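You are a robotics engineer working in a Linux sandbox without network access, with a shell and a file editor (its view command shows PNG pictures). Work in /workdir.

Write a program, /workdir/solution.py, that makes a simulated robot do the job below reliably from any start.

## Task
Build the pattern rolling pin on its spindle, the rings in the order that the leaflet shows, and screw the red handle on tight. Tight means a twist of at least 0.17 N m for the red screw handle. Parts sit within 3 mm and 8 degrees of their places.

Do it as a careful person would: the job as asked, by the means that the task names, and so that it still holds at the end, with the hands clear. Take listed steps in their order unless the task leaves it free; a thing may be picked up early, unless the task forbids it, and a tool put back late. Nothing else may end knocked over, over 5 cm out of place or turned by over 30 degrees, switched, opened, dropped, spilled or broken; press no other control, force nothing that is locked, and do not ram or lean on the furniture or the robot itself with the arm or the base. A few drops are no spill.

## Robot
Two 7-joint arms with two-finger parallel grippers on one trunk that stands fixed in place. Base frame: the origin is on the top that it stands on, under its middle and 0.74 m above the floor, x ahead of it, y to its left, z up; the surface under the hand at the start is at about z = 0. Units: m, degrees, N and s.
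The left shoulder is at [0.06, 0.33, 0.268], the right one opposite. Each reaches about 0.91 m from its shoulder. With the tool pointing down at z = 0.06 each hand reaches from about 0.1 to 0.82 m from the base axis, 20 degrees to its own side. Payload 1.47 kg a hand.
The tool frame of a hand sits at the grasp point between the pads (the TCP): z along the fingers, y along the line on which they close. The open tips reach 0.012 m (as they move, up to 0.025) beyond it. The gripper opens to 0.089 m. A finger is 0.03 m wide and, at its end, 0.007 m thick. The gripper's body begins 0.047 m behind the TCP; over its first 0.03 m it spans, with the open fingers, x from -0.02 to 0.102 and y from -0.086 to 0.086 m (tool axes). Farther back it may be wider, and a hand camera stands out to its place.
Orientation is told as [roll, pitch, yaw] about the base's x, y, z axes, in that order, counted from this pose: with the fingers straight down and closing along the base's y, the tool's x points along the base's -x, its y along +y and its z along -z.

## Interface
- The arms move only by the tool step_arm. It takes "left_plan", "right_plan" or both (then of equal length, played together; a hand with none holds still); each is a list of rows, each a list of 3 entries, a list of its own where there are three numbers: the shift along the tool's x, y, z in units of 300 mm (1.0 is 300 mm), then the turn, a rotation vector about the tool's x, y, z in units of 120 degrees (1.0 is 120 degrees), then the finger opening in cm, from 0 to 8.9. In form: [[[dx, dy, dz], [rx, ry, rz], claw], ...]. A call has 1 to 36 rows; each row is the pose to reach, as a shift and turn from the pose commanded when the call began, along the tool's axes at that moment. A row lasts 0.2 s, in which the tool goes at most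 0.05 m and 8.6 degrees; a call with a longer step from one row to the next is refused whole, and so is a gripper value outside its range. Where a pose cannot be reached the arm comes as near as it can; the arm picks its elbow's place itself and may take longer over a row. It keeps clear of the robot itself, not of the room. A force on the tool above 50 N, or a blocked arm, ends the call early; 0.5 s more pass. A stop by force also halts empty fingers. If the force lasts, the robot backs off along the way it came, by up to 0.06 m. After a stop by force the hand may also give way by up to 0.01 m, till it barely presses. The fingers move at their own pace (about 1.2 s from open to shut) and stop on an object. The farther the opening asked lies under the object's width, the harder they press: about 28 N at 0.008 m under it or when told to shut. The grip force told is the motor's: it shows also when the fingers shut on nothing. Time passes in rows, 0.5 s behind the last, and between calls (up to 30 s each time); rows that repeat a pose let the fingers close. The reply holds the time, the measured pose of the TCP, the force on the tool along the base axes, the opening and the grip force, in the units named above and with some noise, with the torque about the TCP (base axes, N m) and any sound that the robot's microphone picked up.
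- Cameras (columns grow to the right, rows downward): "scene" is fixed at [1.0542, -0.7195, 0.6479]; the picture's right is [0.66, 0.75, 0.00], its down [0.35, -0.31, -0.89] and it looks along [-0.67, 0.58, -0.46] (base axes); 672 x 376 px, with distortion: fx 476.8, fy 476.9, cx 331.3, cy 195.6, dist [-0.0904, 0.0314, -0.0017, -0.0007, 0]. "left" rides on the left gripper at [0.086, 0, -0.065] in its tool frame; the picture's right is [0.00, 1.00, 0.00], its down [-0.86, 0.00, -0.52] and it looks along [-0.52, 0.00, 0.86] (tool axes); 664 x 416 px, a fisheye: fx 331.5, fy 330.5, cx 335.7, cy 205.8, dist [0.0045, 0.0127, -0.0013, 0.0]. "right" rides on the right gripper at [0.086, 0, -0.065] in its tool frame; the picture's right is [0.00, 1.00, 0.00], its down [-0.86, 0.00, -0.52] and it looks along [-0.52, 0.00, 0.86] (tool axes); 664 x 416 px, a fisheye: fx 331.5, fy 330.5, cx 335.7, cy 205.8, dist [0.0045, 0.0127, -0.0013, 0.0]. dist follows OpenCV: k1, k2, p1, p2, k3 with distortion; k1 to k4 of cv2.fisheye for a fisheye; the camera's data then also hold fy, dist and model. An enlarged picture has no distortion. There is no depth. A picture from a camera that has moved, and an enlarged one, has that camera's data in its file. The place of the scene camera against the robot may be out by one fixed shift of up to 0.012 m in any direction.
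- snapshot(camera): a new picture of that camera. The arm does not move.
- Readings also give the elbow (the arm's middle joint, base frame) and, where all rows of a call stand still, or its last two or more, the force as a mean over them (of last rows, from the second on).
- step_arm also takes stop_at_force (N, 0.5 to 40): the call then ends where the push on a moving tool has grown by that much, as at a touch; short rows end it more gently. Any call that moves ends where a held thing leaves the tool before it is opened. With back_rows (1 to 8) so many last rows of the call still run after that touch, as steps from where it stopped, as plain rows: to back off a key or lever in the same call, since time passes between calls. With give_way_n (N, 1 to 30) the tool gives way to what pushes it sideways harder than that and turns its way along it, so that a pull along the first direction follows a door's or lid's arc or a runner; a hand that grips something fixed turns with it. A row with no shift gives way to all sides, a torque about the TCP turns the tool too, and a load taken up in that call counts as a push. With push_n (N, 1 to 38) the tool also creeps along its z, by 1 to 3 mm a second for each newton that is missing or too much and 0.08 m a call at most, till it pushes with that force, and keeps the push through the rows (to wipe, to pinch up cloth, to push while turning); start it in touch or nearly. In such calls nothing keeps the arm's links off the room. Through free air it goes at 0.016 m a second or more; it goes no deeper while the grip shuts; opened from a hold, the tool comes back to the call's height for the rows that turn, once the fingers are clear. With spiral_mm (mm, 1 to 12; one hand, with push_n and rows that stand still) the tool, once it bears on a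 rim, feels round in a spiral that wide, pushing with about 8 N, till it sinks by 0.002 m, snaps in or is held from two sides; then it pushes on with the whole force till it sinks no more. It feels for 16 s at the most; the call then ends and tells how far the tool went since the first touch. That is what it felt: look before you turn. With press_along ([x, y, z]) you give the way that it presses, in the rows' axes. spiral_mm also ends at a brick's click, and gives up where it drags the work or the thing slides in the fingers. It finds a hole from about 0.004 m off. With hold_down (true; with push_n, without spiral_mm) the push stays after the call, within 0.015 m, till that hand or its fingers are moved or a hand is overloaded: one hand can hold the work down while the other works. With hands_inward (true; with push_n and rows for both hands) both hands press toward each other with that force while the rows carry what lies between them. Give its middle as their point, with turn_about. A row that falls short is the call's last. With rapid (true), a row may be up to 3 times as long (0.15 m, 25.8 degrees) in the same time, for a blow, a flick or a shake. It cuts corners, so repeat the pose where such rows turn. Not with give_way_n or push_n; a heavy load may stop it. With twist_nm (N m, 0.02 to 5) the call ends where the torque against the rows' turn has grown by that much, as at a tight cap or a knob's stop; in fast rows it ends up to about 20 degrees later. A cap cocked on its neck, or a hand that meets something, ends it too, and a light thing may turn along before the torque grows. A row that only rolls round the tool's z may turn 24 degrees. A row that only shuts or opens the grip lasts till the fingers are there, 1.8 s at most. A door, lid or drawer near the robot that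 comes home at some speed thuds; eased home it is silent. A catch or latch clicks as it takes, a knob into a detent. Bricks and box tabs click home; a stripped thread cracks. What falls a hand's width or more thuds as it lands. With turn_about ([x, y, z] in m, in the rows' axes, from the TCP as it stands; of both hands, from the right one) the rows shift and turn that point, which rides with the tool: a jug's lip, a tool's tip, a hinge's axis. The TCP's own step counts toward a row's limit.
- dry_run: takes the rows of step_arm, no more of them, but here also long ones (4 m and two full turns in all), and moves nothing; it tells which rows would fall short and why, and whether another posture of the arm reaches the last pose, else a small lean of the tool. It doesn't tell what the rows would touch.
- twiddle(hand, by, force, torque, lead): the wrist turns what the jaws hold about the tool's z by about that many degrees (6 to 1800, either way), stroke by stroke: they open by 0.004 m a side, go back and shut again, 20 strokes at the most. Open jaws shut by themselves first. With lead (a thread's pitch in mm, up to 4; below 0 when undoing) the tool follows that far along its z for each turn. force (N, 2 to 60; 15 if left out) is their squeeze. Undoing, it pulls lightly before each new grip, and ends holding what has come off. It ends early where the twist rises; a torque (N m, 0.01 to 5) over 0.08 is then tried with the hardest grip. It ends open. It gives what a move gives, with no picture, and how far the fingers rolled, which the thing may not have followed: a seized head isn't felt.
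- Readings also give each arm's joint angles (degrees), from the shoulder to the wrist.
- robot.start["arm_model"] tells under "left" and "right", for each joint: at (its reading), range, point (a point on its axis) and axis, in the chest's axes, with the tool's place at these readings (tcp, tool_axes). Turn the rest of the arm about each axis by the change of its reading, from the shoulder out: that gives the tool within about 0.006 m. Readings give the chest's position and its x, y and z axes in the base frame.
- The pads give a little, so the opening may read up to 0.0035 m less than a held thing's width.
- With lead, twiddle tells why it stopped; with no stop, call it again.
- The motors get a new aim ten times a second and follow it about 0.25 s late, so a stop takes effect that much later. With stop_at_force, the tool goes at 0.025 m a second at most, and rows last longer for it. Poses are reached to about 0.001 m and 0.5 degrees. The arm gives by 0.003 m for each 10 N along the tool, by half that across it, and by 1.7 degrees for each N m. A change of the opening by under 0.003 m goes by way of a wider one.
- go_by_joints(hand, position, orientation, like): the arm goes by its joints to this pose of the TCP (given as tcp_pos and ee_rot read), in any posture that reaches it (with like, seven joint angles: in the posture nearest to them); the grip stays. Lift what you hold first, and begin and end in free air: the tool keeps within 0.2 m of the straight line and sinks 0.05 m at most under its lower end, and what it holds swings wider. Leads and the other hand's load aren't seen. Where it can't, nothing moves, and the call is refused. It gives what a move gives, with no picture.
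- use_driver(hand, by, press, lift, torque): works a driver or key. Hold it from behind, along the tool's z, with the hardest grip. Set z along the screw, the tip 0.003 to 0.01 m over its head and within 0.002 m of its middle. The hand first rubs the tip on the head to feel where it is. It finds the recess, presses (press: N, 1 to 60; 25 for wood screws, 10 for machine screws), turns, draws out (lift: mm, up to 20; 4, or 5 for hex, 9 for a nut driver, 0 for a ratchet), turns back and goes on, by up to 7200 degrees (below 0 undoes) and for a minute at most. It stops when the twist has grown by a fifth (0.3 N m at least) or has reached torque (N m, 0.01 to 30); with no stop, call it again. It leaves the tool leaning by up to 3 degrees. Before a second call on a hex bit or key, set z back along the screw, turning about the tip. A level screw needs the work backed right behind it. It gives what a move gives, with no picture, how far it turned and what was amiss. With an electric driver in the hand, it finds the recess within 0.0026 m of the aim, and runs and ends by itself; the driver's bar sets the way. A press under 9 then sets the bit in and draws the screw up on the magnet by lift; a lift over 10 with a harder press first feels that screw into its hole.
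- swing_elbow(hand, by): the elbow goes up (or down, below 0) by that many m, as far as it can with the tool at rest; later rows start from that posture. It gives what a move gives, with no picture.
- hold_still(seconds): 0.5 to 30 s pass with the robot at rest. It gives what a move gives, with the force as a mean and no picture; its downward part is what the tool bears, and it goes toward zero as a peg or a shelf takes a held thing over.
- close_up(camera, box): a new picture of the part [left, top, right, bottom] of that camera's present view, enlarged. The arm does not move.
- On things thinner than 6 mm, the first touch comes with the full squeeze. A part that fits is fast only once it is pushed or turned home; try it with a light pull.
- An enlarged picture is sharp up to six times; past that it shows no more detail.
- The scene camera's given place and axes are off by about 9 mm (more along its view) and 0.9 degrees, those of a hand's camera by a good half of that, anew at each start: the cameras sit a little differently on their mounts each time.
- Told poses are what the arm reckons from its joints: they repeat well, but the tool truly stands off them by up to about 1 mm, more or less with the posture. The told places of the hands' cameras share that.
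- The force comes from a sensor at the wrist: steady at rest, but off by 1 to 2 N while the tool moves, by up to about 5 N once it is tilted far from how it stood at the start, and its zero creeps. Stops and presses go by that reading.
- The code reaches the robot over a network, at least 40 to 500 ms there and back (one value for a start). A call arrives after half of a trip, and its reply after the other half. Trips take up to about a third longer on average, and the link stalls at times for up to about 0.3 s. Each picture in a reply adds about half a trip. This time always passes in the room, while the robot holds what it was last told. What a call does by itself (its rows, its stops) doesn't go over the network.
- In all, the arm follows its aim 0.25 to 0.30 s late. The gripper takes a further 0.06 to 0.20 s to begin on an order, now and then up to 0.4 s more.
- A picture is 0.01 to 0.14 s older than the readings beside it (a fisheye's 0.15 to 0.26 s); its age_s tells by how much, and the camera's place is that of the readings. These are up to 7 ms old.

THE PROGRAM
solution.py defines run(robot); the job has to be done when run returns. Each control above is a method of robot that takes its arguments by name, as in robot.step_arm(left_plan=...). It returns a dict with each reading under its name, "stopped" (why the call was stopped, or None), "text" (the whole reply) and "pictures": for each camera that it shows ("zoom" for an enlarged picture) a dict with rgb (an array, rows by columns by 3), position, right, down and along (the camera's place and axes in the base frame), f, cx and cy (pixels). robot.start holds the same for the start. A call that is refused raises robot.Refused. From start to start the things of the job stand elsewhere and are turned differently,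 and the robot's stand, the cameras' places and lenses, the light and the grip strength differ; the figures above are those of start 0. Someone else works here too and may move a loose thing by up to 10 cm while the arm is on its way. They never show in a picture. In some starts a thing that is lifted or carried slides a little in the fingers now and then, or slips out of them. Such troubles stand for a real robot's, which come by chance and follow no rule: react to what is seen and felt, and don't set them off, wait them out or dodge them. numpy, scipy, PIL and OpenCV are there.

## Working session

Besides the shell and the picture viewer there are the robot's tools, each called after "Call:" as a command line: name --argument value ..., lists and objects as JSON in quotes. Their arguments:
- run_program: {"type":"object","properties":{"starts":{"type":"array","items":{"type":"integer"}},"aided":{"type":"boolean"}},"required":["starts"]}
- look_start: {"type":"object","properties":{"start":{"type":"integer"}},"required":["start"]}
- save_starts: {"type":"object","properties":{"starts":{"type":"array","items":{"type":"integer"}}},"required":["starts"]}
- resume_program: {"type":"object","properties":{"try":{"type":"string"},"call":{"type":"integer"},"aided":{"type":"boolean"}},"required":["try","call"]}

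Start 0 reads:
clock: 0.0
left_tcp_pos: [0.4867, 0.0614, 0.364]
left_ee_rot: [0.0, 0.0, 0.0]
left_contact_force: [0.0, 0.0, 0.0]
left_torque: [0.0, 0.0, 0.0]
left_grip_width: 0.0888
left_grip_force: 0.1
left_joint angles: [16.1, 6.0, 17.3, 87.8, -1.8, 86.5, -146.5]
left_elbow: [0.1328, 0.293, 0.5538]
right_tcp_pos: [0.4294, -0.239, 0.3419]
right_ee_rot: [0.0, 0.0, 0.0]
right_contact_force: [0.0, 0.0, 0.0]
right_torque: [0.0, 0.0, 0.0]
right_grip_width: 0.0888
right_grip_force: 0.0
right_joint angles: [92.0, -42.6, -53.3, 115.0, -33.0, 93.2, -134.7]
right_elbow: [0.108, -0.5041, 0.5051]
chest position: [0.0, -0.0, 0.2682]
chest axes: [[1.0, -0.0004, 0.0], [0.0004, 1.0, 0.0], [0.0, 0.0, 1.0]]
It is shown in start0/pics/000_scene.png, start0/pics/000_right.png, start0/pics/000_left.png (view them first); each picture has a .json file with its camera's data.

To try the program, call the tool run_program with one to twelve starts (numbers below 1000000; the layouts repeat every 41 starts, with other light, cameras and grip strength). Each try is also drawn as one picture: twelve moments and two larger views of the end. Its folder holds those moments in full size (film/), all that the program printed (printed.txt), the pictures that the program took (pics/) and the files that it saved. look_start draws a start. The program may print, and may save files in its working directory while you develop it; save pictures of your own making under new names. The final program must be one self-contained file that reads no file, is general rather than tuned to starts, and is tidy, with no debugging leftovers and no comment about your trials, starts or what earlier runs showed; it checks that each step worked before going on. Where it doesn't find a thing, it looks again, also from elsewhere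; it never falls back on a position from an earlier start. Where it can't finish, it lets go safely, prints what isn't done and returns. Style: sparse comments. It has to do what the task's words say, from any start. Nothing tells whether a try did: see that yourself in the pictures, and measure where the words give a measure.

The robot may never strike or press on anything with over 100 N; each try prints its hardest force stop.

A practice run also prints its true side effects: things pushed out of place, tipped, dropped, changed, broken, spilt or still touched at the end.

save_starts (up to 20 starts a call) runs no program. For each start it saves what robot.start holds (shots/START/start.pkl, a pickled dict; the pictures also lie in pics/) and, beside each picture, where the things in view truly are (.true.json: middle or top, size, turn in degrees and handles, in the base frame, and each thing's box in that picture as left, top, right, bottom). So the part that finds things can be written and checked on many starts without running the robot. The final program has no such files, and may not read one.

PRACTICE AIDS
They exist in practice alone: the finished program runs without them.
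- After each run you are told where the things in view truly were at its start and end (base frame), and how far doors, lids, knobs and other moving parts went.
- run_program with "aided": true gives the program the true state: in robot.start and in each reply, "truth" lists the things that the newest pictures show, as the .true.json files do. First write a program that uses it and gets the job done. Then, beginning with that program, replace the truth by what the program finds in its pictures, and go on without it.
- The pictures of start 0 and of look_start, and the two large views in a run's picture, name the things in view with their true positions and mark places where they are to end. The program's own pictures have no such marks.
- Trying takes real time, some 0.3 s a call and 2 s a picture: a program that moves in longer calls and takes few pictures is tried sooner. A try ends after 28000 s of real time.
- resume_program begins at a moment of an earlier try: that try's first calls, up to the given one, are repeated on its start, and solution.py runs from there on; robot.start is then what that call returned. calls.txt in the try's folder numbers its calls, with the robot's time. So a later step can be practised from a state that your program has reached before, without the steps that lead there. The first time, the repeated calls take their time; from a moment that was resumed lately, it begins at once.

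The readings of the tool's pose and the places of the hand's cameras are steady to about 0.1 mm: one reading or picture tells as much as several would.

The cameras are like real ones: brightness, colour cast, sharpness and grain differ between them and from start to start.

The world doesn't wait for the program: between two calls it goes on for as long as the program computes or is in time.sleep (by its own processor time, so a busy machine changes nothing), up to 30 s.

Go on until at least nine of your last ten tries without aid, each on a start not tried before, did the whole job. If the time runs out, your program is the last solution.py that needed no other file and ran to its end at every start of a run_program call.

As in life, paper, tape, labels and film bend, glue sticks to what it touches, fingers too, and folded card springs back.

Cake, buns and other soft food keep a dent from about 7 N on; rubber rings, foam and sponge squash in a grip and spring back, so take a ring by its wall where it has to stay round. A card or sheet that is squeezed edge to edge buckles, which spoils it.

```bash
cd /workdir; ls -laR . | head -50; cat start0/pics/*.json; nproc; free -g; python3 -V; pip list 2>/dev/null
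```

```text
.:
total 16
drwxr-xr-x  4 agent agent 4096 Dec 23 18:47 .
drwxr-xr-x 22 root  root  4096 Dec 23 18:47 ..
drwxr-xr-x  2 agent agent 4096 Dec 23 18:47 pics
drwxr-xr-x  3 agent agent 4096 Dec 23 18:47 start0

./pics:
total 8
drwxr-xr-x 2 agent agent 4096 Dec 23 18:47 .
drwxr-xr-x 4 agent agent 4096 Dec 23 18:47 ..

./start0:
total 12
drwxr-xr-x 3 agent agent 4096 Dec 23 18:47 .
drwxr-xr-x 4 agent agent 4096 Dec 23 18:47 ..
drwxr-xr-x 2 agent agent 4096 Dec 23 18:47 pics

./start0/pics:
total 1220
drwxr-xr-x 2 agent agent   4096 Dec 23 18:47 .
drwxr-xr-x 3 agent agent   4096 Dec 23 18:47 ..
-rw-r--r-- 1 agent agent    269 Jan  1  1970 000_left.json
-rw-r--r-- 1 agent agent 415518 Jan  1  1970 000_left.png
-rw-r--r-- 1 agent agent    268 Jan  1  1970 000_right.json
-rw-r--r-- 1 agent agent 415467 Jan  1  1970 000_right.png
-rw-r--r-- 1 agent agent    277 Jan  1  1970 000_scene.json
-rw-r--r-- 1 agent agent 389405 Jan  1  1970 000_scene.png
{"position": [0.4008, 0.0619, 0.4286], "right": [0.0012, 1.0, -0.001], "down": [0.8559, -0.0005, 0.5171], "along": [0.5171, -0.0014, -0.8559], "f": 331.5, "cx": 335.7, "cy": 205.8, "fy": 330.5, "dist": [0.0045, 0.0127, -0.0013, 0.0], "model": "fisheye", "age_s": 0.186}{"position": [0.343, -0.239, 0.4058], "right": [0.0008, 1.0, -0.0015], "down": [0.8563, 0.0002, 0.5164], "along": [0.5164, -0.0017, -0.8563], "f": 331.5, "cx": 335.7, "cy": 205.8, "fy": 330.5, "dist": [0.0045, 0.0127, -0.0013, 0.0], "model": "fisheye", "age_s": 0.207}{"position": [1.0542, -0.7195, 0.6479], "right": [0.657, 0.7539, 0.0], "down": [0.3502, -0.3052, -0.8856], "along": [-0.6676, 0.5818, -0.4645], "f": 476.8, "cx": 331.3, "cy": 195.6, "fy": 476.9, "dist": [-0.0904, 0.0314, -0.0017, -0.0007, 0], "model": "radial", "age_s": 0.104}2
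               total        used        free      shared  buff/cache   available
Mem:               3           0           3           0           0           3
Swap:              0           0           0
Python 3.13.15
```

View /workdir/start0/pics/000_scene.png

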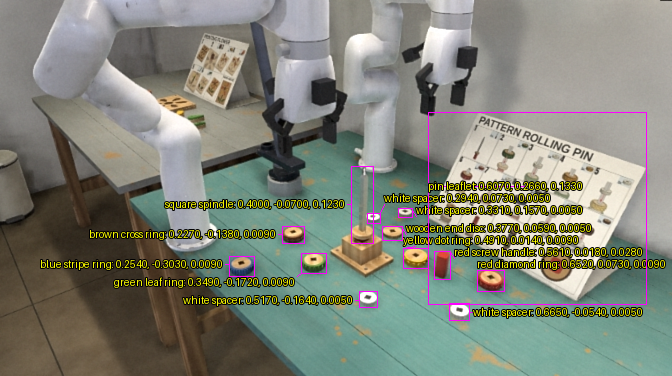

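View /workdir/start0/pics/000_right.png

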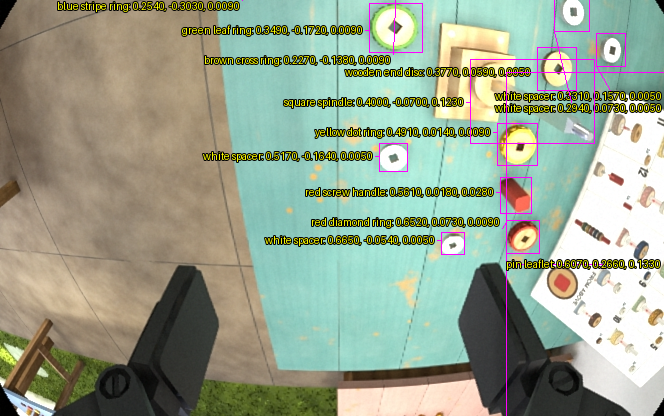

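View /workdir/start0/pics/000_left.png

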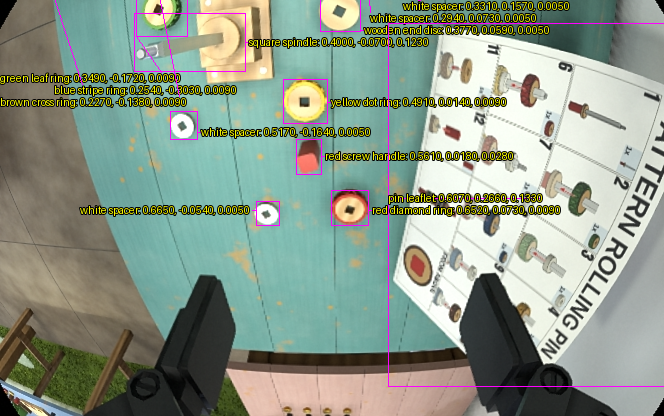

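Call:
save_starts --starts '[0,1,2,3,4,5,6,7,8,9,10,11,12,13,14,15,16,17,18,19]'

```text
shots/0: start.pkl, pics/000_scene.true.json, pics/000_right.true.json, pics/000_left.true.json
shots/1: start.pkl, pics/000_scene.true.json, pics/000_right.true.json, pics/000_left.true.json
shots/2: start.pkl, pics/000_scene.true.json, pics/000_right.true.json, pics/000_left.true.json
shots/3: start.pkl, pics/000_scene.true.json, pics/000_right.true.json, pics/000_left.true.json
shots/4: start.pkl, pics/000_scene.true.json, pics/000_right.true.json, pics/000_left.true.json
shots/5: start.pkl, pics/000_scene.true.json, pics/000_right.true.json, pics/000_left.true.json
shots/6: start.pkl, pics/000_scene.true.json, pics/000_right.true.json, pics/000_left.true.json
shots/7: start.pkl, pics/000_scene.true.json, pics/000_right.true.json, pics/000_left.true.json
shots/8: start.pkl, pics/000_scene.true.json, pics/000_right.true.json, pics/000_left.true.json
shots/9: start.pkl, pics/000_scene.true.json, pics/000_right.true.json, pics/000_left.true.json
shots/10: start.pkl, pics/000_scene.true.json, pics/000_right.true.json, pics/000_left.true.json
shots/11: start.pkl, pics/000_scene.true.json, pics/000_right.true.json, pics/000_left.true.json
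shots/12: start.pkl, pics/000_scene.true.json, pics/000_right.true.json, pics/000_left.true.json
shots/13: start.pkl, pics/000_scene.true.json, pics/000_right.true.json, pics/000_left.true.json
shots/14: start.pkl, pics/000_scene.true.json, pics/000_right.true.json, pics/000_left.true.json
shots/15: start.pkl, pics/000_scene.true.json, pics/000_right.true.json, pics/000_left.true.json
shots/16: start.pkl, pics/000_scene.true.json, pics/000_right.true.json, pics/000_left.true.json
shots/17: start.pkl, pics/000_scene.true.json, pics/000_right.true.json, pics/000_left.true.json
shots/18: start.pkl, pics/000_scene.true.json, pics/000_right.true.json, pics/000_left.true.json
shots/19: start.pkl, pics/000_scene.true.json, pics/000_right.true.json, pics/000_left.true.json
```

Call:
look_start --start 1

```text
clock: 0.0
left_tcp_pos: [0.3722, 0.1234, 0.3432]
left_ee_rot: [-0.1, 0.0, 0.2]
left_contact_force: [0.0, 0.0, 0.0]
left_torque: [0.0, 0.0, 0.0]
left_grip_width: 0.0887
left_grip_force: 0.1
left_joint angles: [39.5, -20.3, -5.0, 118.3, -1.6, 81.9, -144.7]
left_elbow: [0.0222, 0.367, 0.5611]
right_tcp_pos: [0.3784, -0.2663, 0.355]
right_ee_rot: [0.0, 0.0, 0.0]
right_contact_force: [0.0, 0.0, 0.0]
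right_torque: [0.0, 0.0, 0.0]
right_grip_width: 0.0887
right_grip_force: 0.1
right_joint angles: [73.8, -44.4, -39.9, 121.8, -26.7, 94.5, -139.3]
right_elbow: [0.0429, -0.508, 0.5059]
chest position: [0.0, 0.0002, 0.2681]
chest axes: [[1.0, -0.0004, 0.0], [0.0004, 1.0, 0.0], [0.0, 0.0, 1.0]]
pictures: runs/002_start1/pics/000_scene.png, runs/002_start1/pics/000_right.png, runs/002_start1/pics/000_left.png
```

```bash
cd /workdir; ls -R shots/0 runs; cat shots/0/pics/000_scene.true.json; echo; python3 -c "
import pickle
d=pickle.load(open('shots/0/start.pkl','rb'))
for k,v in d.items():
    if k=='pictures':
        for c,p in v.items():
            print(c,{a:(b.shape if a=='rgb' else b) for a,b in p.items()})
    else: print(k,repr(v))
import cv2,scipy,numpy;print(cv2.__version__,scipy.__version__,numpy.__version__)
"; python3 -c "import matplotlib; print(matplotlib.__version__)"; python3 -c "import sklearn"; python3 -c "import torch"
```

```text
runs:
002_start1

runs/002_start1:
pics

runs/002_start1/pics:
000_left.json
000_left.png
000_right.json
000_right.png
000_scene.json
000_scene.png

shots/0:
pics
start.pkl

shots/0/pics:
000_left.json
000_left.png
000_left.true.json
000_right.json
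000_right.png
000_right.true.json
000_scene.json
000_scene.png
000_scene.true.json
{"time_s": 0.0, "things": [{"name": "green leaf ring", "centre": [0.349, -0.172, 0.009], "size": [0.055, 0.055, 0.018], "yaw": 146.0, "tilt": 0, "foot_top_z": [0.0, 0.018], "box": [301, 253, 326, 273]}, {"name": "white spacer", "centre": [0.331, 0.157, 0.005], "size": [0.036, 0.036, 0.01], "yaw": 89.0, "tilt": 0, "foot_top_z": [0.0, 0.01], "box": [398, 208, 412, 217]}, {"name": "yellow dot ring", "centre": [0.491, 0.014, 0.009], "size": [0.055, 0.055, 0.018], "yaw": -90.0, "tilt": 0, "foot_top_z": [0.0, 0.018], "box": [403, 248, 428, 268]}, {"name": "white spacer", "centre": [0.517, -0.164, 0.005], "size": [0.036, 0.036, 0.01], "yaw": -156.0, "tilt": 0, "foot_top_z": [0.0, 0.01], "box": [359, 291, 377, 307]}, {"name": "red diamond ring", "centre": [0.652, 0.073, 0.009], "size": [0.055, 0.055, 0.018], "yaw": 160.0, "tilt": 0, "foot_top_z": [0.0, 0.018], "box": [477, 270, 504, 291]}, {"name": "white spacer", "centre": [0.294, 0.073, 0.005], "size": [0.036, 0.036, 0.01], "yaw": -77.0, "tilt": 0, "foot_top_z": [0.0, 0.01], "box": [367, 213, 380, 223]}, {"name": "blue stripe ring", "centre": [0.254, -0.303, 0.009], "size": [0.055, 0.055, 0.018], "yaw": -106.0, "tilt": 0, "foot_top_z": [0.0, 0.018], "box": [229, 256, 254, 276]}, {"name": "white spacer", "centre": [0.665, -0.054, 0.005], "size": [0.036, 0.036, 0.01], "yaw": -64.0, "tilt": 0, "foot_top_z": [0.0, 0.01], "box": [449, 303, 469, 320]}, {"name": "brown cross ring", "centre": [0.227, -0.138, 0.009], "size": [0.055, 0.055, 0.018], "yaw": -100.0, "tilt": 0, "foot_top_z": [0.0, 0.018], "box": [282, 226, 304, 243]}, {"name": "wooden end disc", "centre": [0.377, 0.059, 0.005], "size": [0.048, 0.048, 0.01], "yaw": -117.0, "tilt": 0, "foot_top_z":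 [0.0, 0.01], "box": [382, 226, 402, 240]}, {"name": "red screw handle", "centre": [0.561, 0.018, 0.028], "size": [0.024, 0.024, 0.055], "yaw": -75.0, "tilt": 0, "foot_top_z": [0.0, 0.055], "box": [434, 251, 450, 279]}, {"name": "square spindle", "centre": [0.4, -0.07, 0.123], "size": [0.048, 0.048, 0.221], "yaw": 0.0, "tilt": 0, "foot_top_z": [0.012, 0.233], "box": [351, 166, 373, 243]}, {"name": "pin leaflet", "centre": [0.607, 0.266, 0.133], "size": [0.42, 0.193, 0.265], "yaw": -4.0, "tilt": 0, "foot_top_z": [0.0, 0.265], "box": [428, 112, 646, 304]}]}
stopped None
text 'clock: 0.0\nleft_tcp_pos: [0.4867, 0.0614, 0.364]\nleft_ee_rot: [0.0, 0.0, 0.0]\nleft_contact_force: [0.0, 0.0, 0.0]\nleft_torque: [0.0, 0.0, 0.0]\nleft_grip_width: 0.0888\nleft_grip_force: 0.1\nleft_joint angles: [16.1, 6.0, 17.3, 87.8, -1.8, 86.5, -146.5]\nleft_elbow: [0.1328, 0.293, 0.5538]\nright_tcp_pos: [0.4294, -0.239, 0.3419]\nright_ee_rot: [0.0, 0.0, 0.0]\nright_contact_force: [0.0, 0.0, 0.0]\nright_torque: [0.0, 0.0, 0.0]\nright_grip_width: 0.0888\nright_grip_force: 0.0\nright_joint angles: [92.0, -42.6, -53.3, 115.0, -33.0, 93.2, -134.7]\nright_elbow: [0.108, -0.5041, 0.5051]\nchest position: [0.0, -0.0, 0.2682]\nchest axes: [[1.0, -0.0004, 0.0], [0.0004, 1.0, 0.0], [0.0, 0.0, 1.0]]'
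clock 0.0
left_tcp_pos [0.4867, 0.0614, 0.364]
left_ee_rot [0.0, 0.0, 0.0]
left_contact_force [0.0, 0.0, 0.0]
left_torque [0.0, 0.0, 0.0]
left_grip_width 0.0888
left_grip_force 0.1
left_joint angles [16.1, 6.0, 17.3, 87.8, -1.8, 86.5, -146.5]
left_elbow [0.1328, 0.293, 0.5538]
right_tcp_pos [0.4294, -0.239, 0.3419]
right_ee_rot [0.0, 0.0, 0.0]
right_contact_force [0.0, 0.0, 0.0]
right_torque [0.0, 0.0, 0.0]
right_grip_width 0.0888
right_grip_force 0.0
right_joint angles [92.0, -42.6, -53.3, 115.0, -33.0, 93.2, -134.7]
right_elbow [0.108, -0.5041, 0.5051]
chest position [0.0, -0.0, 0.2682]
chest axes [[1.0, -0.0004, 0.0], [0.0004, 1.0, 0.0], [0.0, 0.0, 1.0]]
scene {'position': array([ 1.0542, -0.7195,  0.6479]), 'right': array([0.657 , 0.7539, 0.    ]), 'down': array([ 0.3502, -0.3052, -0.8856]), 'along': array([-0.6676,  0.5818, -0.4645]), 'f': 476.8, 'cx': 331.3, 'cy': 195.6, 'fy': 476.9, 'dist': array([-0.0904,  0.0314, -0.0017, -0.0007,  0.    ]), 'model': 'radial', 'age_s': 0.104, 'rgb': (376, 672, 3)}
right {'position': array([ 0.343 , -0.239 ,  0.4058]), 'right': array([ 8.0e-04,  1.0e+00, -1.5e-03]), 'down': array([8.563e-01, 2.000e-04, 5.164e-01]), 'along': array([ 0.5164, -0.0017, -0.8563]), 'f': 331.5, 'cx': 335.7, 'cy': 205.8, 'fy': 330.5, 'dist': array([ 0.0045,  0.0127, -0.0013,  0.    ]), 'model': 'fisheye', 'age_s': 0.207, 'rgb': (416, 664, 3)}
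left {'position': array([0.4008, 0.0619, 0.4286]), 'right': array([ 0.0012,  1.    , -0.001 ]), 'down': array([ 8.559e-01, -5.000e-04,  5.171e-01]), 'along': array([ 0.5171, -0.0014, -0.8559]), 'f': 331.5, 'cx': 335.7, 'cy': 205.8, 'fy': 330.5, 'dist': array([ 0.0045,  0.0127, -0.0013,  0.    ]), 'model': 'fisheye', 'age_s': 0.186, 'rgb': (416, 664, 3)}
arm_model {'left': {'at': [16.15, 5.97, 17.33, 87.77, -1.78, 86.52, -146.52], 'range': [[-175.0, 175.0], [-116.0, 118.0], [-175.0, 175.0], [-3.0, 181.0], [-175.0, 175.0], [-95.0, 178.0], [-175.0, 175.0]], 'point': [[0.06, 0.33, 0.0], [0.06, 0.33, 0.0], [0.0893, 0.3215, 0.2914], [0.1328, 0.2926, 0.2862], [0.4231, 0.1034, 0.3428], [0.4231, 0.1034, 0.3428], [0.4865, 0.0615, 0.2458]], 'axis': [[0.0, 0.0, -1.0], [0.2781, 0.9605, 0.0], [-0.0999, 0.0289, -0.9946], [0.55, 0.8346, -0.031], [-0.8324, 0.5508, 0.0606], [0.5519, 0.8339, 0.0001], [-0.0002, 0.0, 1.0]], 'slides': [False, False, False, False, False, False, False], 'tcp': [0.4866, 0.0615, 0.096], 'tool_axes': [[-1.0, 0.0002, -0.0002], [0.0002, 1.0, 0.0], [0.0002, 0.0, -1.0]]}, 'right': {'at': [92.04, -42.65, -53.34, 115.03, -32.97, 93.2, -134.65], 'range': [[-175.0, 175.0], [-116.0, 118.0], [-175.0, 175.0], [-3.0, 181.0], [-175.0, 175.0], [-95.0, 178.0], [-175.0, 175.0]], 'point': [[0.06, -0.33, 0.0], [0.06, -0.33, 0.0], [0.0671, -0.5284, 0.2156], [0.1083, -0.5038, 0.2368], [0.3763, -0.2929, 0.3206], [0.3763, -0.2929, 0.3206], [0.4296, -0.2389, 0.2236]], 'axis': [[0.0, 0.0, 1.0], [-0.9994, -0.0356, 0.0], [0.0241, -0.677, 0.7356], [-0.6176, 0.5685, 0.5435], [0.702, 0.71, 0.0552], [-0.7111, 0.7031, 0.0002], [-0.0006, -0.0003, -1.0]], 'slides': [False, False, False, False, False, False, False], 'tcp': [0.4295, -0.2389, 0.0738], 'tool_axes': [[-1.0, 0.0004, 0.0006], [0.0004, 1.0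, -0.0003], [-0.0006, -0.0003, -1.0]]}}
4.12.0 1.16.1 2.3.5Traceback (most recent call last):
  File "<string>", line 1, in <module>
    import matplotlib; print(matplotlib.__version__)
    ^^^^^^^^^^^^^^^^^
ModuleNotFoundError: No module named 'matplotlib'
Traceback (most recent call last):
  File "<string>", line 1, in <module>
    import sklearn
ModuleNotFoundError: No module named 'sklearn'
Traceback (most recent call last):
  File "<string>", line 1, in <module>
    import torch
ModuleNotFoundError: No module named 'torch'
```

Call:
save_starts --starts '[20,21,22,23,24,25,26,27,28,29,30,31,32,33,34,35,36,37,38,39]'

```text
shots/20: start.pkl, pics/000_scene.true.json, pics/000_right.true.json, pics/000_left.true.json
shots/21: start.pkl, pics/000_scene.true.json, pics/000_right.true.json, pics/000_left.true.json
shots/22: start.pkl, pics/000_scene.true.json, pics/000_right.true.json, pics/000_left.true.json
shots/23: start.pkl, pics/000_scene.true.json, pics/000_right.true.json, pics/000_left.true.json
shots/24: start.pkl, pics/000_scene.true.json, pics/000_right.true.json, pics/000_left.true.json
shots/25: start.pkl, pics/000_scene.true.json, pics/000_right.true.json, pics/000_left.true.json
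shots/26: start.pkl, pics/000_scene.true.json, pics/000_right.true.json, pics/000_left.true.json
shots/27: start.pkl, pics/000_scene.true.json, pics/000_right.true.json, pics/000_left.true.json
shots/28: start.pkl, pics/000_scene.true.json, pics/000_right.true.json, pics/000_left.true.json
shots/29: start.pkl, pics/000_scene.true.json, pics/000_right.true.json, pics/000_left.true.json
shots/30: start.pkl, pics/000_scene.true.json, pics/000_right.true.json, pics/000_left.true.json
shots/31: start.pkl, pics/000_scene.true.json, pics/000_right.true.json, pics/000_left.true.json
shots/32: start.pkl, pics/000_scene.true.json, pics/000_right.true.json, pics/000_left.true.json
shots/33: start.pkl, pics/000_scene.true.json, pics/000_right.true.json, pics/000_left.true.json
shots/34: start.pkl, pics/000_scene.true.json, pics/000_right.true.json, pics/000_left.true.json
shots/35: start.pkl, pics/000_scene.true.json, pics/000_right.true.json, pics/000_left.true.json
shots/36: start.pkl, pics/000_scene.true.json, pics/000_right.true.json, pics/000_left.true.json
shots/37: start.pkl, pics/000_scene.true.json, pics/000_right.true.json, pics/000_left.true.json
shots/38: start.pkl, pics/000_scene.true.json, pics/000_right.true.json, pics/000_left.true.json
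shots/39: start.pkl, pics/000_scene.true.json, pics/000_right.true.json, pics/000_left.true.json
```

View /workdir/runs/002_start1/pics/000_scene.png

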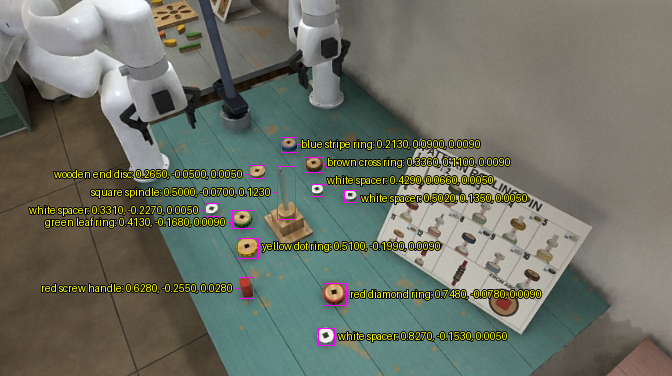

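```bash
cd /workdir; cat > lay.py <<'E'
import json,pickle,numpy as np,cv2
for s in range(40):
    th={}
    T=[]
    for c in ['scene','left','right']:
        for t in json.load(open(f'shots/{s}/pics/000_{c}.true.json'))['things']:
            k=(t['name'],tuple(t['centre']))
            th[k]=t
    d=pickle.load(open(f'shots/{s}/start.pkl','rb'))
    sp=[t for t in th.values() if 'spindle' in t['name']][0]
    lf=[t for t in th.values() if 'leaflet' in t['name']][0]
    o=[t for t in th.values() if 'spindle' not in t['name'] and 'leaflet' not in t['name']]
    P=np.array([t['centre'] for t in o])
    D=np.linalg.norm(P[:,None,:2]-P[None,:,:2],axis=2)+np.eye(len(P))
    ds=np.linalg.norm(P[:,:2]-np.array(sp['centre'][:2]),axis=1)
    print(s,len(o),'sp',sp['centre'],sp['yaw'],sp['size'],sp['foot_top_z'],'lf',lf['centre'],lf['yaw'],'x',P[:,0].min(),P[:,0].max(),'y',P[:,1].min(),P[:,1].max(),'dmin %.3f ds %.3f'%(D.min(),ds.min()),'cam',d['pictures']['scene']['position'], set(t['name'] for t in o)-{'white spacer','green leaf ring','yellow dot ring','red diamond ring','blue stripe ring','brown cross ring','wooden end disc','red screw handle'}, max(t['tilt'] for t in o))
E
python3 lay.py
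python3 - <<'E'
import cv2,numpy as np
ims=[cv2.imread(f'/workdir/shots/{s}/pics/000_scene.png') for s in range(2,14)]
cv2.imwrite('/workdir/pics/m.png',np.vstack([np.hstack(ims[i*3:i*3+3]) for i in range(4)]))
E
```

```text
0 11 sp [0.4, -0.07, 0.123] 0.0 [0.048, 0.048, 0.221] [0.012, 0.233] lf [0.607, 0.266, 0.133] -4.0 x 0.227 0.665 y -0.303 0.157 dmin 0.070 ds 0.114 cam [ 1.0542 -0.7195  0.6479] set() 0Traceback (most recent call last):
  File "/workdir/lay.py", line 11, in <module>
    lf=[t for t in th.values() if 'leaflet' in t['name']][0]
       ~~~~~~~~~~~~~~~~~~~~~~~~~~~~~~~~~~~~~~~~~~~~~~~~~~^^^
IndexError: list index out of range
```

View /workdir/pics/m.png

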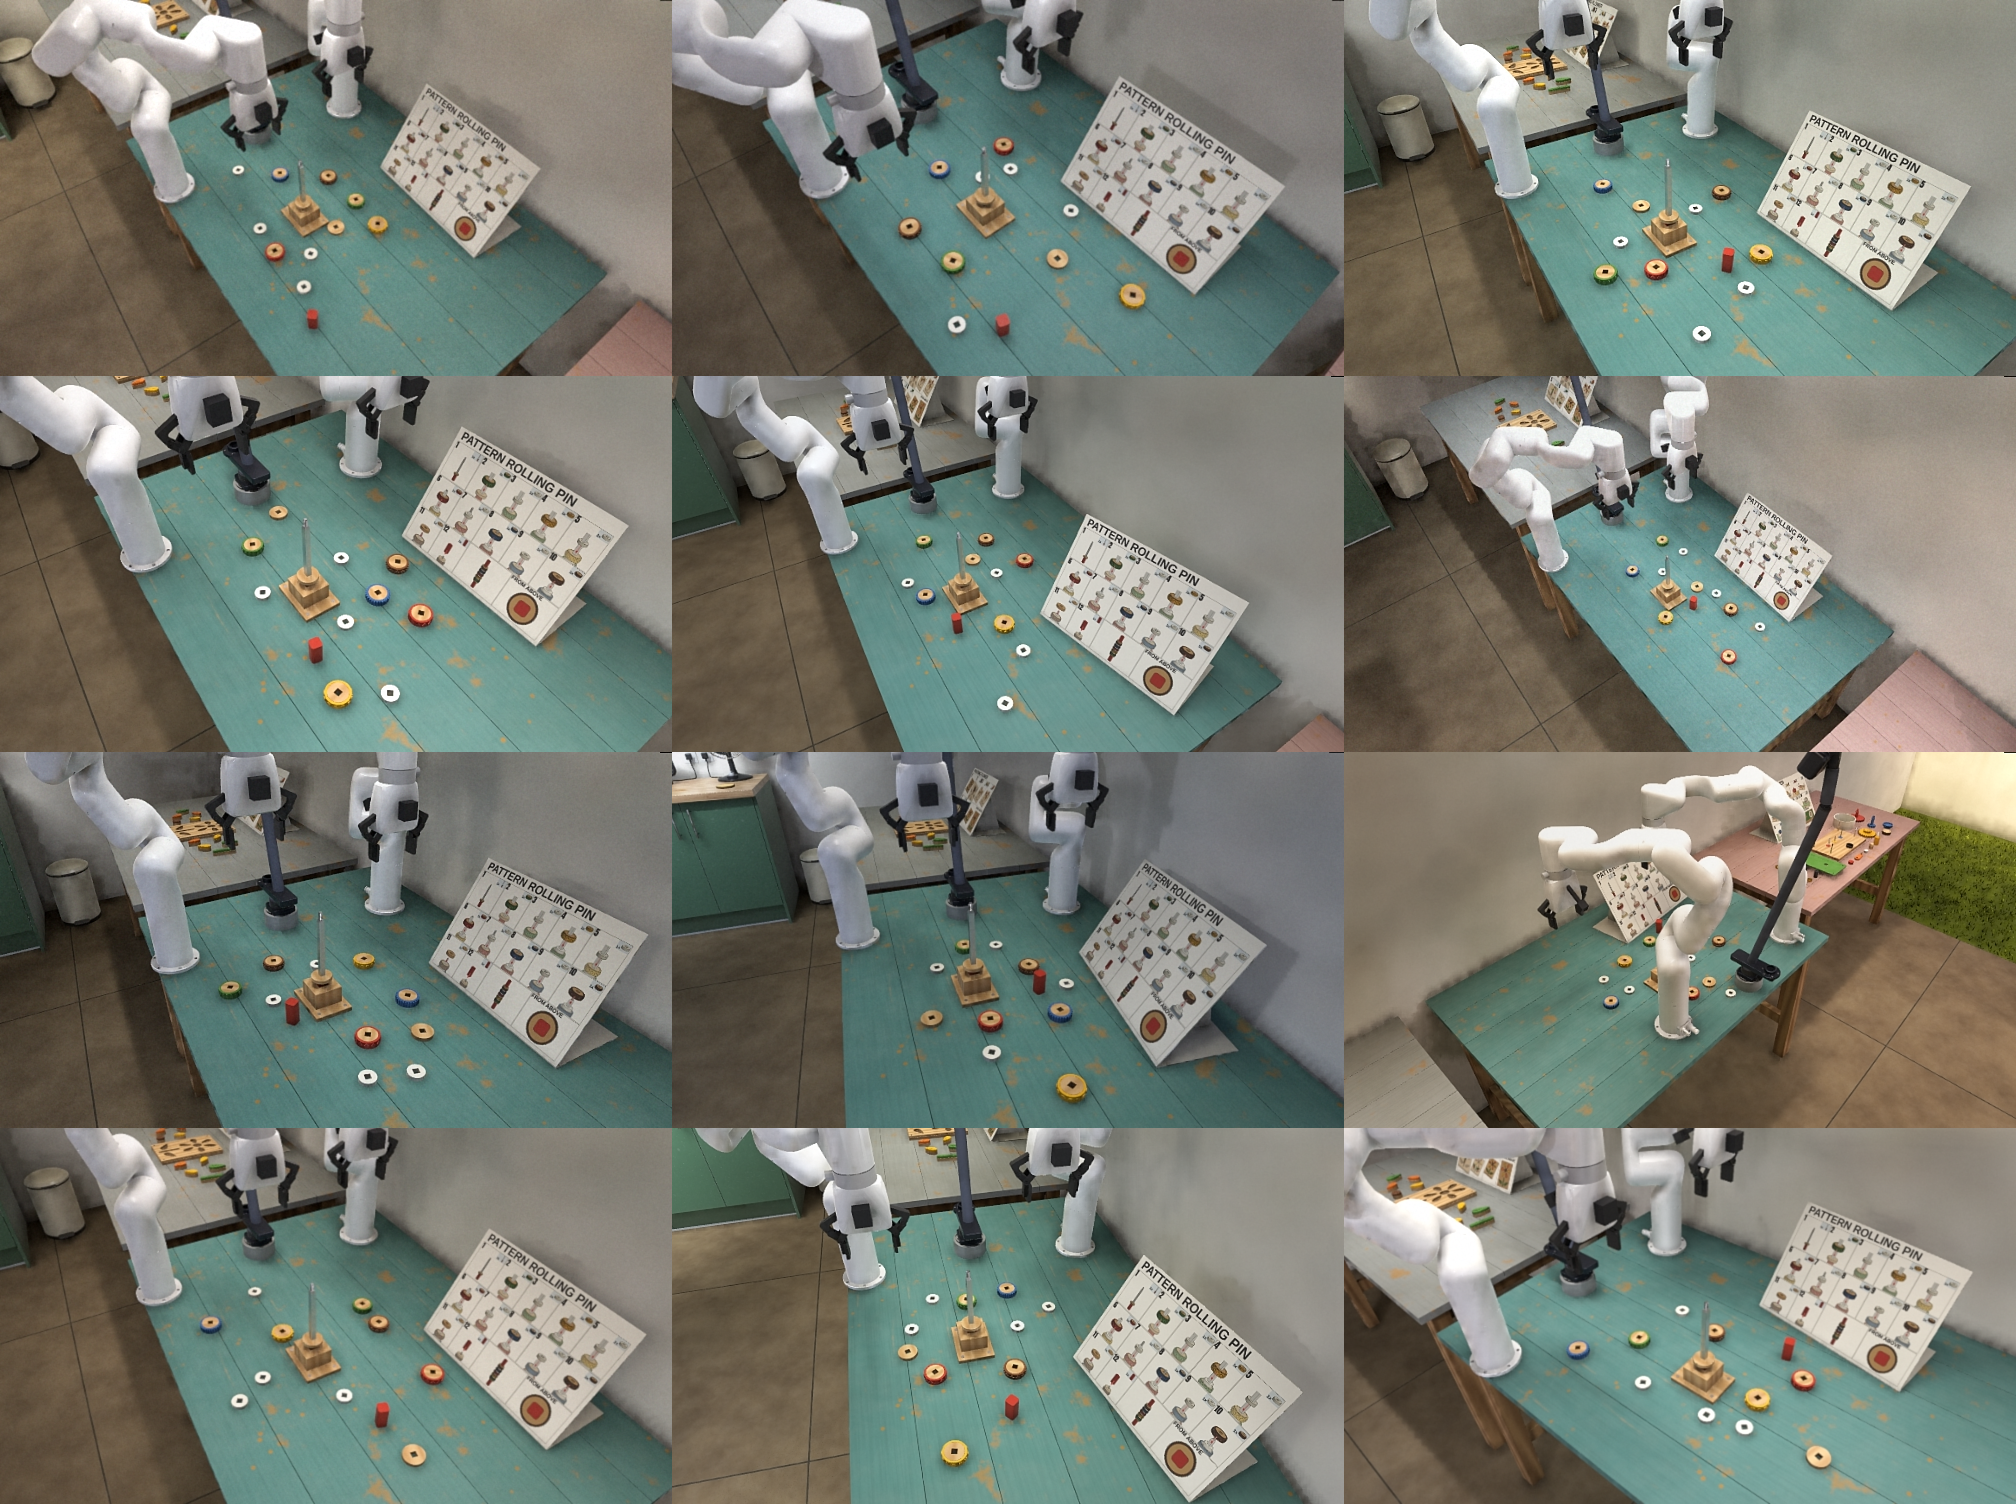

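```bash
cd /workdir; sed -i "s/lf=\[t for t in th.values() if 'leaflet' in t\['name'\]\]\[0\]/lf=([t for t in th.values() if 'leaflet' in t['name']]+[dict(centre=None,yaw=None)])[0]/; s/sp=\[t for t in th.values() if 'spindle' in t\['name'\]\]\[0\]/sp=([t for t in th.values() if 'spindle' in t['name']]+[dict(centre=[0,0,0],yaw=None,size=0,foot_top_z=0)])[0]/" lay.py; sed -i "s/,sp\['size'\],sp\['foot_top_z'\]//" lay.py; python3 lay.py
python3 - <<'E'
import cv2,numpy as np
ims=[cv2.resize(cv2.imread(f'/workdir/shots/{s}/pics/000_scene.png'),None,fx=.6,fy=.6,interpolation=cv2.INTER_AREA) for s in range(14,39)]
cv2.imwrite('/workdir/pics/m.png',np.vstack([np.hstack(ims[i*5:i*5+5]) for i in range(5)]))
E
```

```text
0 11 sp [0.4, -0.07, 0.123] 0.0 lf [0.607, 0.266, 0.133] -4.0 x 0.227 0.665 y -0.303 0.157 dmin 0.070 ds 0.114 cam [ 1.0542 -0.7195  0.6479] set() 0
1 11 sp [0.5, -0.07, 0.123] 0.0 lf None None x 0.213 0.827 y -0.255 0.135 dmin 0.100 ds 0.129 cam [ 1.1881 -0.3657  0.9615] set() 0
2 11 sp [0.4, -0.07, 0.123] 0.0 lf [0.588, 0.324, 0.133] -2.0 x 0.119 0.692 y -0.242 0.084 dmin 0.096 ds 0.100 cam [ 1.1552 -0.5173  1.0701] set() 0
3 11 sp [0.4, -0.07, 0.123] 0.0 lf [0.647, 0.244, 0.133] 2.0 x 0.221 0.776 y -0.292 0.1 dmin 0.077 ds 0.110 cam [ 0.9354 -0.477   0.9395] set() 0
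4 11 sp [0.5, -0.07, 0.123] 0.0 lf None None x 0.207 0.79 y -0.263 0.155 dmin 0.076 ds 0.121 cam [ 1.2534 -0.5179  0.7482] set() 0
5 11 sp [0.4, -0.07, 0.123] 0.0 lf [0.572, 0.336, 0.133] 2.0 x 0.115 0.696 y -0.159 0.156 dmin 0.098 ds 0.105 cam [ 0.9887 -0.4175  0.8364] set() 0
6 11 sp [0.5, -0.07, 0.123] 0.0 lf None None x 0.21 0.856 y -0.195 0.159 dmin 0.084 ds 0.111 cam [ 1.2667 -0.3791  0.8396] set() 0
7 11 sp [0.5, -0.07, 0.123] 0.0 lf None None x 0.258 0.847 y -0.144 0.115 dmin 0.080 ds 0.108 cam [ 1.3888 -0.716   1.4429] set() 0
8 11 sp [0.4, -0.07, 0.123] 0.0 lf [0.606, 0.332, 0.133] -2.0 x 0.207 0.687 y -0.245 0.103 dmin 0.083 ds 0.093 cam [ 1.1785 -0.4709  0.6746] set() 0
9 11 sp [0.4, -0.07, 0.123] 0.0 lf [0.561, 0.318, 0.133] -7.0 x 0.217 0.75 y -0.189 0.148 dmin 0.072 ds 0.129 cam [ 1.1689 -0.2697  0.6127] set() 0
10 11 sp [0.23, 0.2, 0.123] -90.0 lf [0.605, -0.053, 0.133] -83.0 x 0.011 0.45 y -0.107 0.405 dmin 0.083 ds 0.122 cam [-0.6629  1.0923  1.1863] set() 0
11 11 sp [0.5, -0.07, 0.123] 0.0 lf None None x 0.193 0.833 y -0.272 0.154 dmin 0.083 ds 0.117 cam [ 1.2063 -0.442   0.8435] set() 0
12 11 sp [0.4, -0.07, 0.123] 0.0 lf None None x 0.214 0.702 y -0.232 0.157 dmin 0.080 ds 0.128 cam [ 1.1883 -0.1937  0.846 ] set() 0
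13 11 sp [0.5, -0.07, 0.123] 0.0 lf None None x 0.204 0.804 y -0.187 0.117 dmin 0.081 ds 0.105 cam [ 0.8975 -0.6619  0.7959] set() 0
14 11 sp [0.5, -0.07, 0.123] 0.0 lf None None x 0.253 0.737 y -0.28 0.124 dmin 0.060 ds 0.113 cam [ 1.1992 -0.7978  0.9977] set() 0
15 11 sp [0.5, -0.07, 0.123] 0.0 lf None None x 0.267 0.779 y -0.242 0.147 dmin 0.076 ds 0.123 cam [ 1.2247 -0.5051  0.7909] set() 0
16 11 sp [0.4, -0.07, 0.123] 0.0 lf None None x 0.158 0.72 y -0.294 0.118 dmin 0.069 ds 0.113 cam [ 0.9626 -0.2843  0.9185] set() 0
17 11 sp [0.4, -0.07, 0.123] 0.0 lf [0.671, 0.323, 0.133] -5.0 x 0.105 0.581 y -0.274 0.168 dmin 0.076 ds 0.127 cam [ 1.0533 -0.2389  0.9426] set() 0
18 11 sp [0.4, -0.07, 0.123] 0.0 lf [0.598, 0.315, 0.133] 1.0 x 0.204 0.7 y -0.286 0.136 dmin 0.096 ds 0.114 cam [ 1.017 -0.576  0.738] set() 0
19 11 sp [0.4, -0.07, 0.123] 0.0 lf None None x 0.278 0.736 y -0.276 0.142 dmin 0.079 ds 0.124 cam [ 1.0171 -0.3984  0.8297] set() 0
20 11 sp [0.23, 0.2, 0.123] -90.0 lf [0.625, 0.048, 0.133] -101.0 x 0.105 0.427 y -0.097 0.51 dmin 0.096 ds 0.114 cam [-0.2583 -0.2372  0.6969] set() 0
21 11 sp [0.4, -0.07, 0.123] 0.0 lf None None x 0.2 0.736 y -0.181 0.084 dmin 0.082 ds 0.104 cam [ 1.0526 -0.3846  0.925 ] set() 0
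22 11 sp [0.4, -0.07, 0.123] 0.0 lf None None x 0.138 0.645 y -0.291 0.138 dmin 0.107 ds 0.081 cam [ 1.1595 -0.3943  0.7794] set() 0
23 11 sp [0.23, 0.05, 0.123] -90.0 lf [0.565, -0.281, 0.133] -95.0 x 0.151 0.457 y -0.27 0.225 dmin 0.072 ds 0.118 cam [-0.1052  0.0052  1.0469] set() 0
24 11 sp [0.23, 0.05, 0.123] -90.0 lf [0.593, -0.226, 0.133] -89.0 x 0.072 0.387 y -0.252 0.379 dmin 0.099 ds 0.094 cam [-0.0963  0.0198  0.7603] set() 0
25 11 sp [0.23, 0.15, 0.123] -90.0 lf [0.503, -0.149, 0.133] -102.0 x 0.08 0.42 y -0.216 0.417 dmin 0.069 ds 0.097 cam [-0.1154  0.1423  1.046 ] set() 0
26 11 sp [0.5, -0.07, 0.123] 0.0 lf [0.668, 0.338, 0.133] 6.0 x 0.176 0.754 y -0.27 0.162 dmin 0.088 ds 0.107 cam [ 1.1045 -0.176   0.9315] set() 0
27 11 sp [0.4, -0.07, 0.123] 0.0 lf [0.553, 0.355, 0.133] 0.0 x 0.147 0.664 y -0.273 0.161 dmin 0.081 ds 0.096 cam [ 0.8823 -0.2082  0.9288] set() 0
28 11 sp [0.23, 0.05, 0.123] -90.0 lf [0.618, -0.097, 0.133] -85.0 x 0.048 0.454 y -0.264 0.345 dmin 0.084 ds 0.143 cam [-0.0731  0.5905  0.8888] set() 0
29 11 sp [0.4, -0.07, 0.123] 0.0 lf [0.516, 0.317, 0.133] -9.0 x 0.22 0.666 y -0.24 0.135 dmin 0.087 ds 0.099 cam [-0.226  -0.3206  0.6705] set() 0
30 11 sp [0.23, 0.15, 0.123] -90.0 lf [0.64, -0.032, 0.133] -89.0 x 0.115 0.47 y -0.231 0.375 dmin 0.104 ds 0.099 cam [-0.0034 -0.0044  1.0733] set() 0
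31 11 sp [0.4, -0.07, 0.123] 0.0 lf [0.637, 0.337, 0.133] -3.0 x 0.145 0.681 y -0.248 0.176 dmin 0.089 ds 0.092 cam [ 0.9047 -0.5801  0.9086] set() 0
32 11 sp [0.4, -0.07, 0.123] 0.0 lf [0.606, 0.31, 0.133] 8.0 x 0.158 0.731 y -0.261 0.177 dmin 0.110 ds 0.120 cam [ 1.1842 -0.2434  0.7743] set() 0
33 11 sp [0.5, -0.07, 0.123] 0.0 lf None None x 0.258 0.765 y -0.216 0.087 dmin 0.082 ds 0.124 cam [ 0.9416 -0.4464  0.8988] set() 0
34 11 sp [0.23, 0.15, 0.123] -90.0 lf [0.603, -0.019, 0.133] -100.0 x 0.087 0.414 y -0.172 0.479 dmin 0.076 ds 0.101 cam [0.2046 0.9223 0.6296] set() 0
35 11 sp [0.4, -0.07, 0.123] 0.0 lf None None x 0.17 0.736 y -0.253 0.131 dmin 0.094 ds 0.127 cam [-0.2846 -0.3264  0.6457] set() 0
36 11 sp [0.4, -0.07, 0.123] 0.0 lf [0.557, 0.331, 0.133] -7.0 x 0.194 0.699 y -0.207 0.146 dmin 0.066 ds 0.097 cam [ 0.86   -0.4731  0.8797] set() 0
37 11 sp [0.4, -0.07, 0.123] 0.0 lf [0.553, 0.33, 0.133] -3.0 x 0.174 0.578 y -0.272 0.148 dmin 0.074 ds 0.104 cam [ 1.0512 -0.76    1.1208] set() 0
38 11 sp [0.18, 0.05, 0.123] -90.0 lf [0.579, -0.14, 0.133] -98.0 x 0.046 0.406 y -0.229 0.198 dmin 0.098 ds 0.105 cam [-0.138  -0.3666  0.8753] set() 0
39 11 sp [0.4, -0.07, 0.123] 0.0 lf None None x 0.137 0.696 y -0.194 0.114 dmin 0.077 ds 0.117 cam [ 0.8621 -0.7356  0.6908] set() 0
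```

View /workdir/pics/m.png

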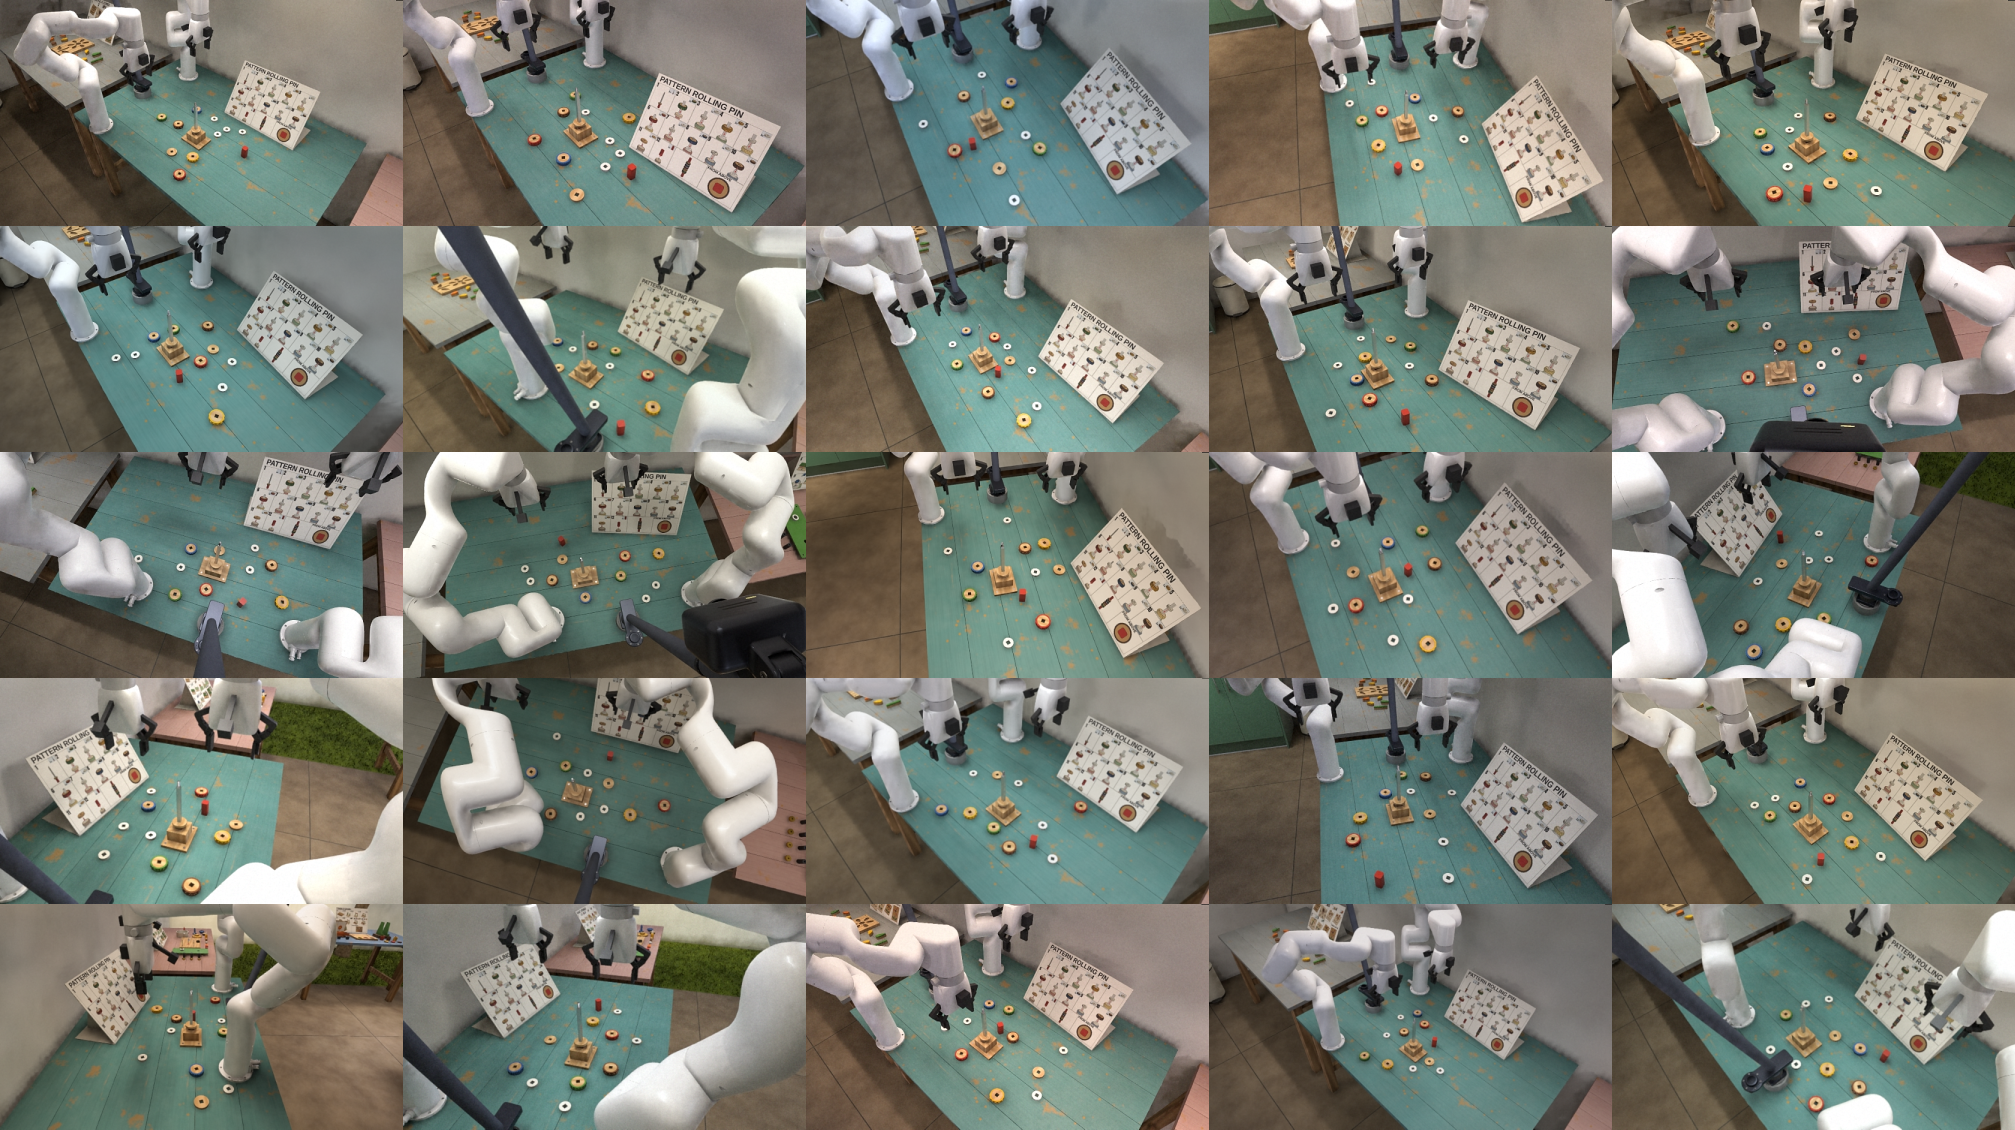

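```bash
cd /workdir; cat > solution.py <<'E'
import numpy as np, cv2
from scipy.spatial.transform import Rotation as Rot
R0=np.diag([-1.,1,-1])
def run(robot):
    s=robot.start
    print(s.get('truth'))
    r=robot.close_up(camera='scene',box=[428,105,650,305]); print(r['text']); print({k:(v.shape if k=='rgb' else v) for k,v in r['pictures']['zoom'].items()})
    r=robot.close_up(camera='scene',box=[320,160,410,280])
    r=robot.close_up(camera='left',box=[390,20,664,380]); print({k:(v.shape if k=='rgb' else v) for k,v in r['pictures']['zoom'].items()})
    r=robot.close_up(camera='left',box=[125,0,285,100])
    r=robot.close_up(camera='left',box=[250,70,380,240])
    r=robot.step_arm(right_plan=[[[0.05,0,0],[0,0,0],8.9]])
    print(r['text']); print(r.keys(), r['pictures'].keys())
    print(dir(robot))
    r=robot.dry_run(right_plan=[[[-1.5,0,0],[0,0,0],8.9],[[-1.5,0,0],[0,0,1.2],8.9]])
    print(r)
E
```

```text
(no output)
```

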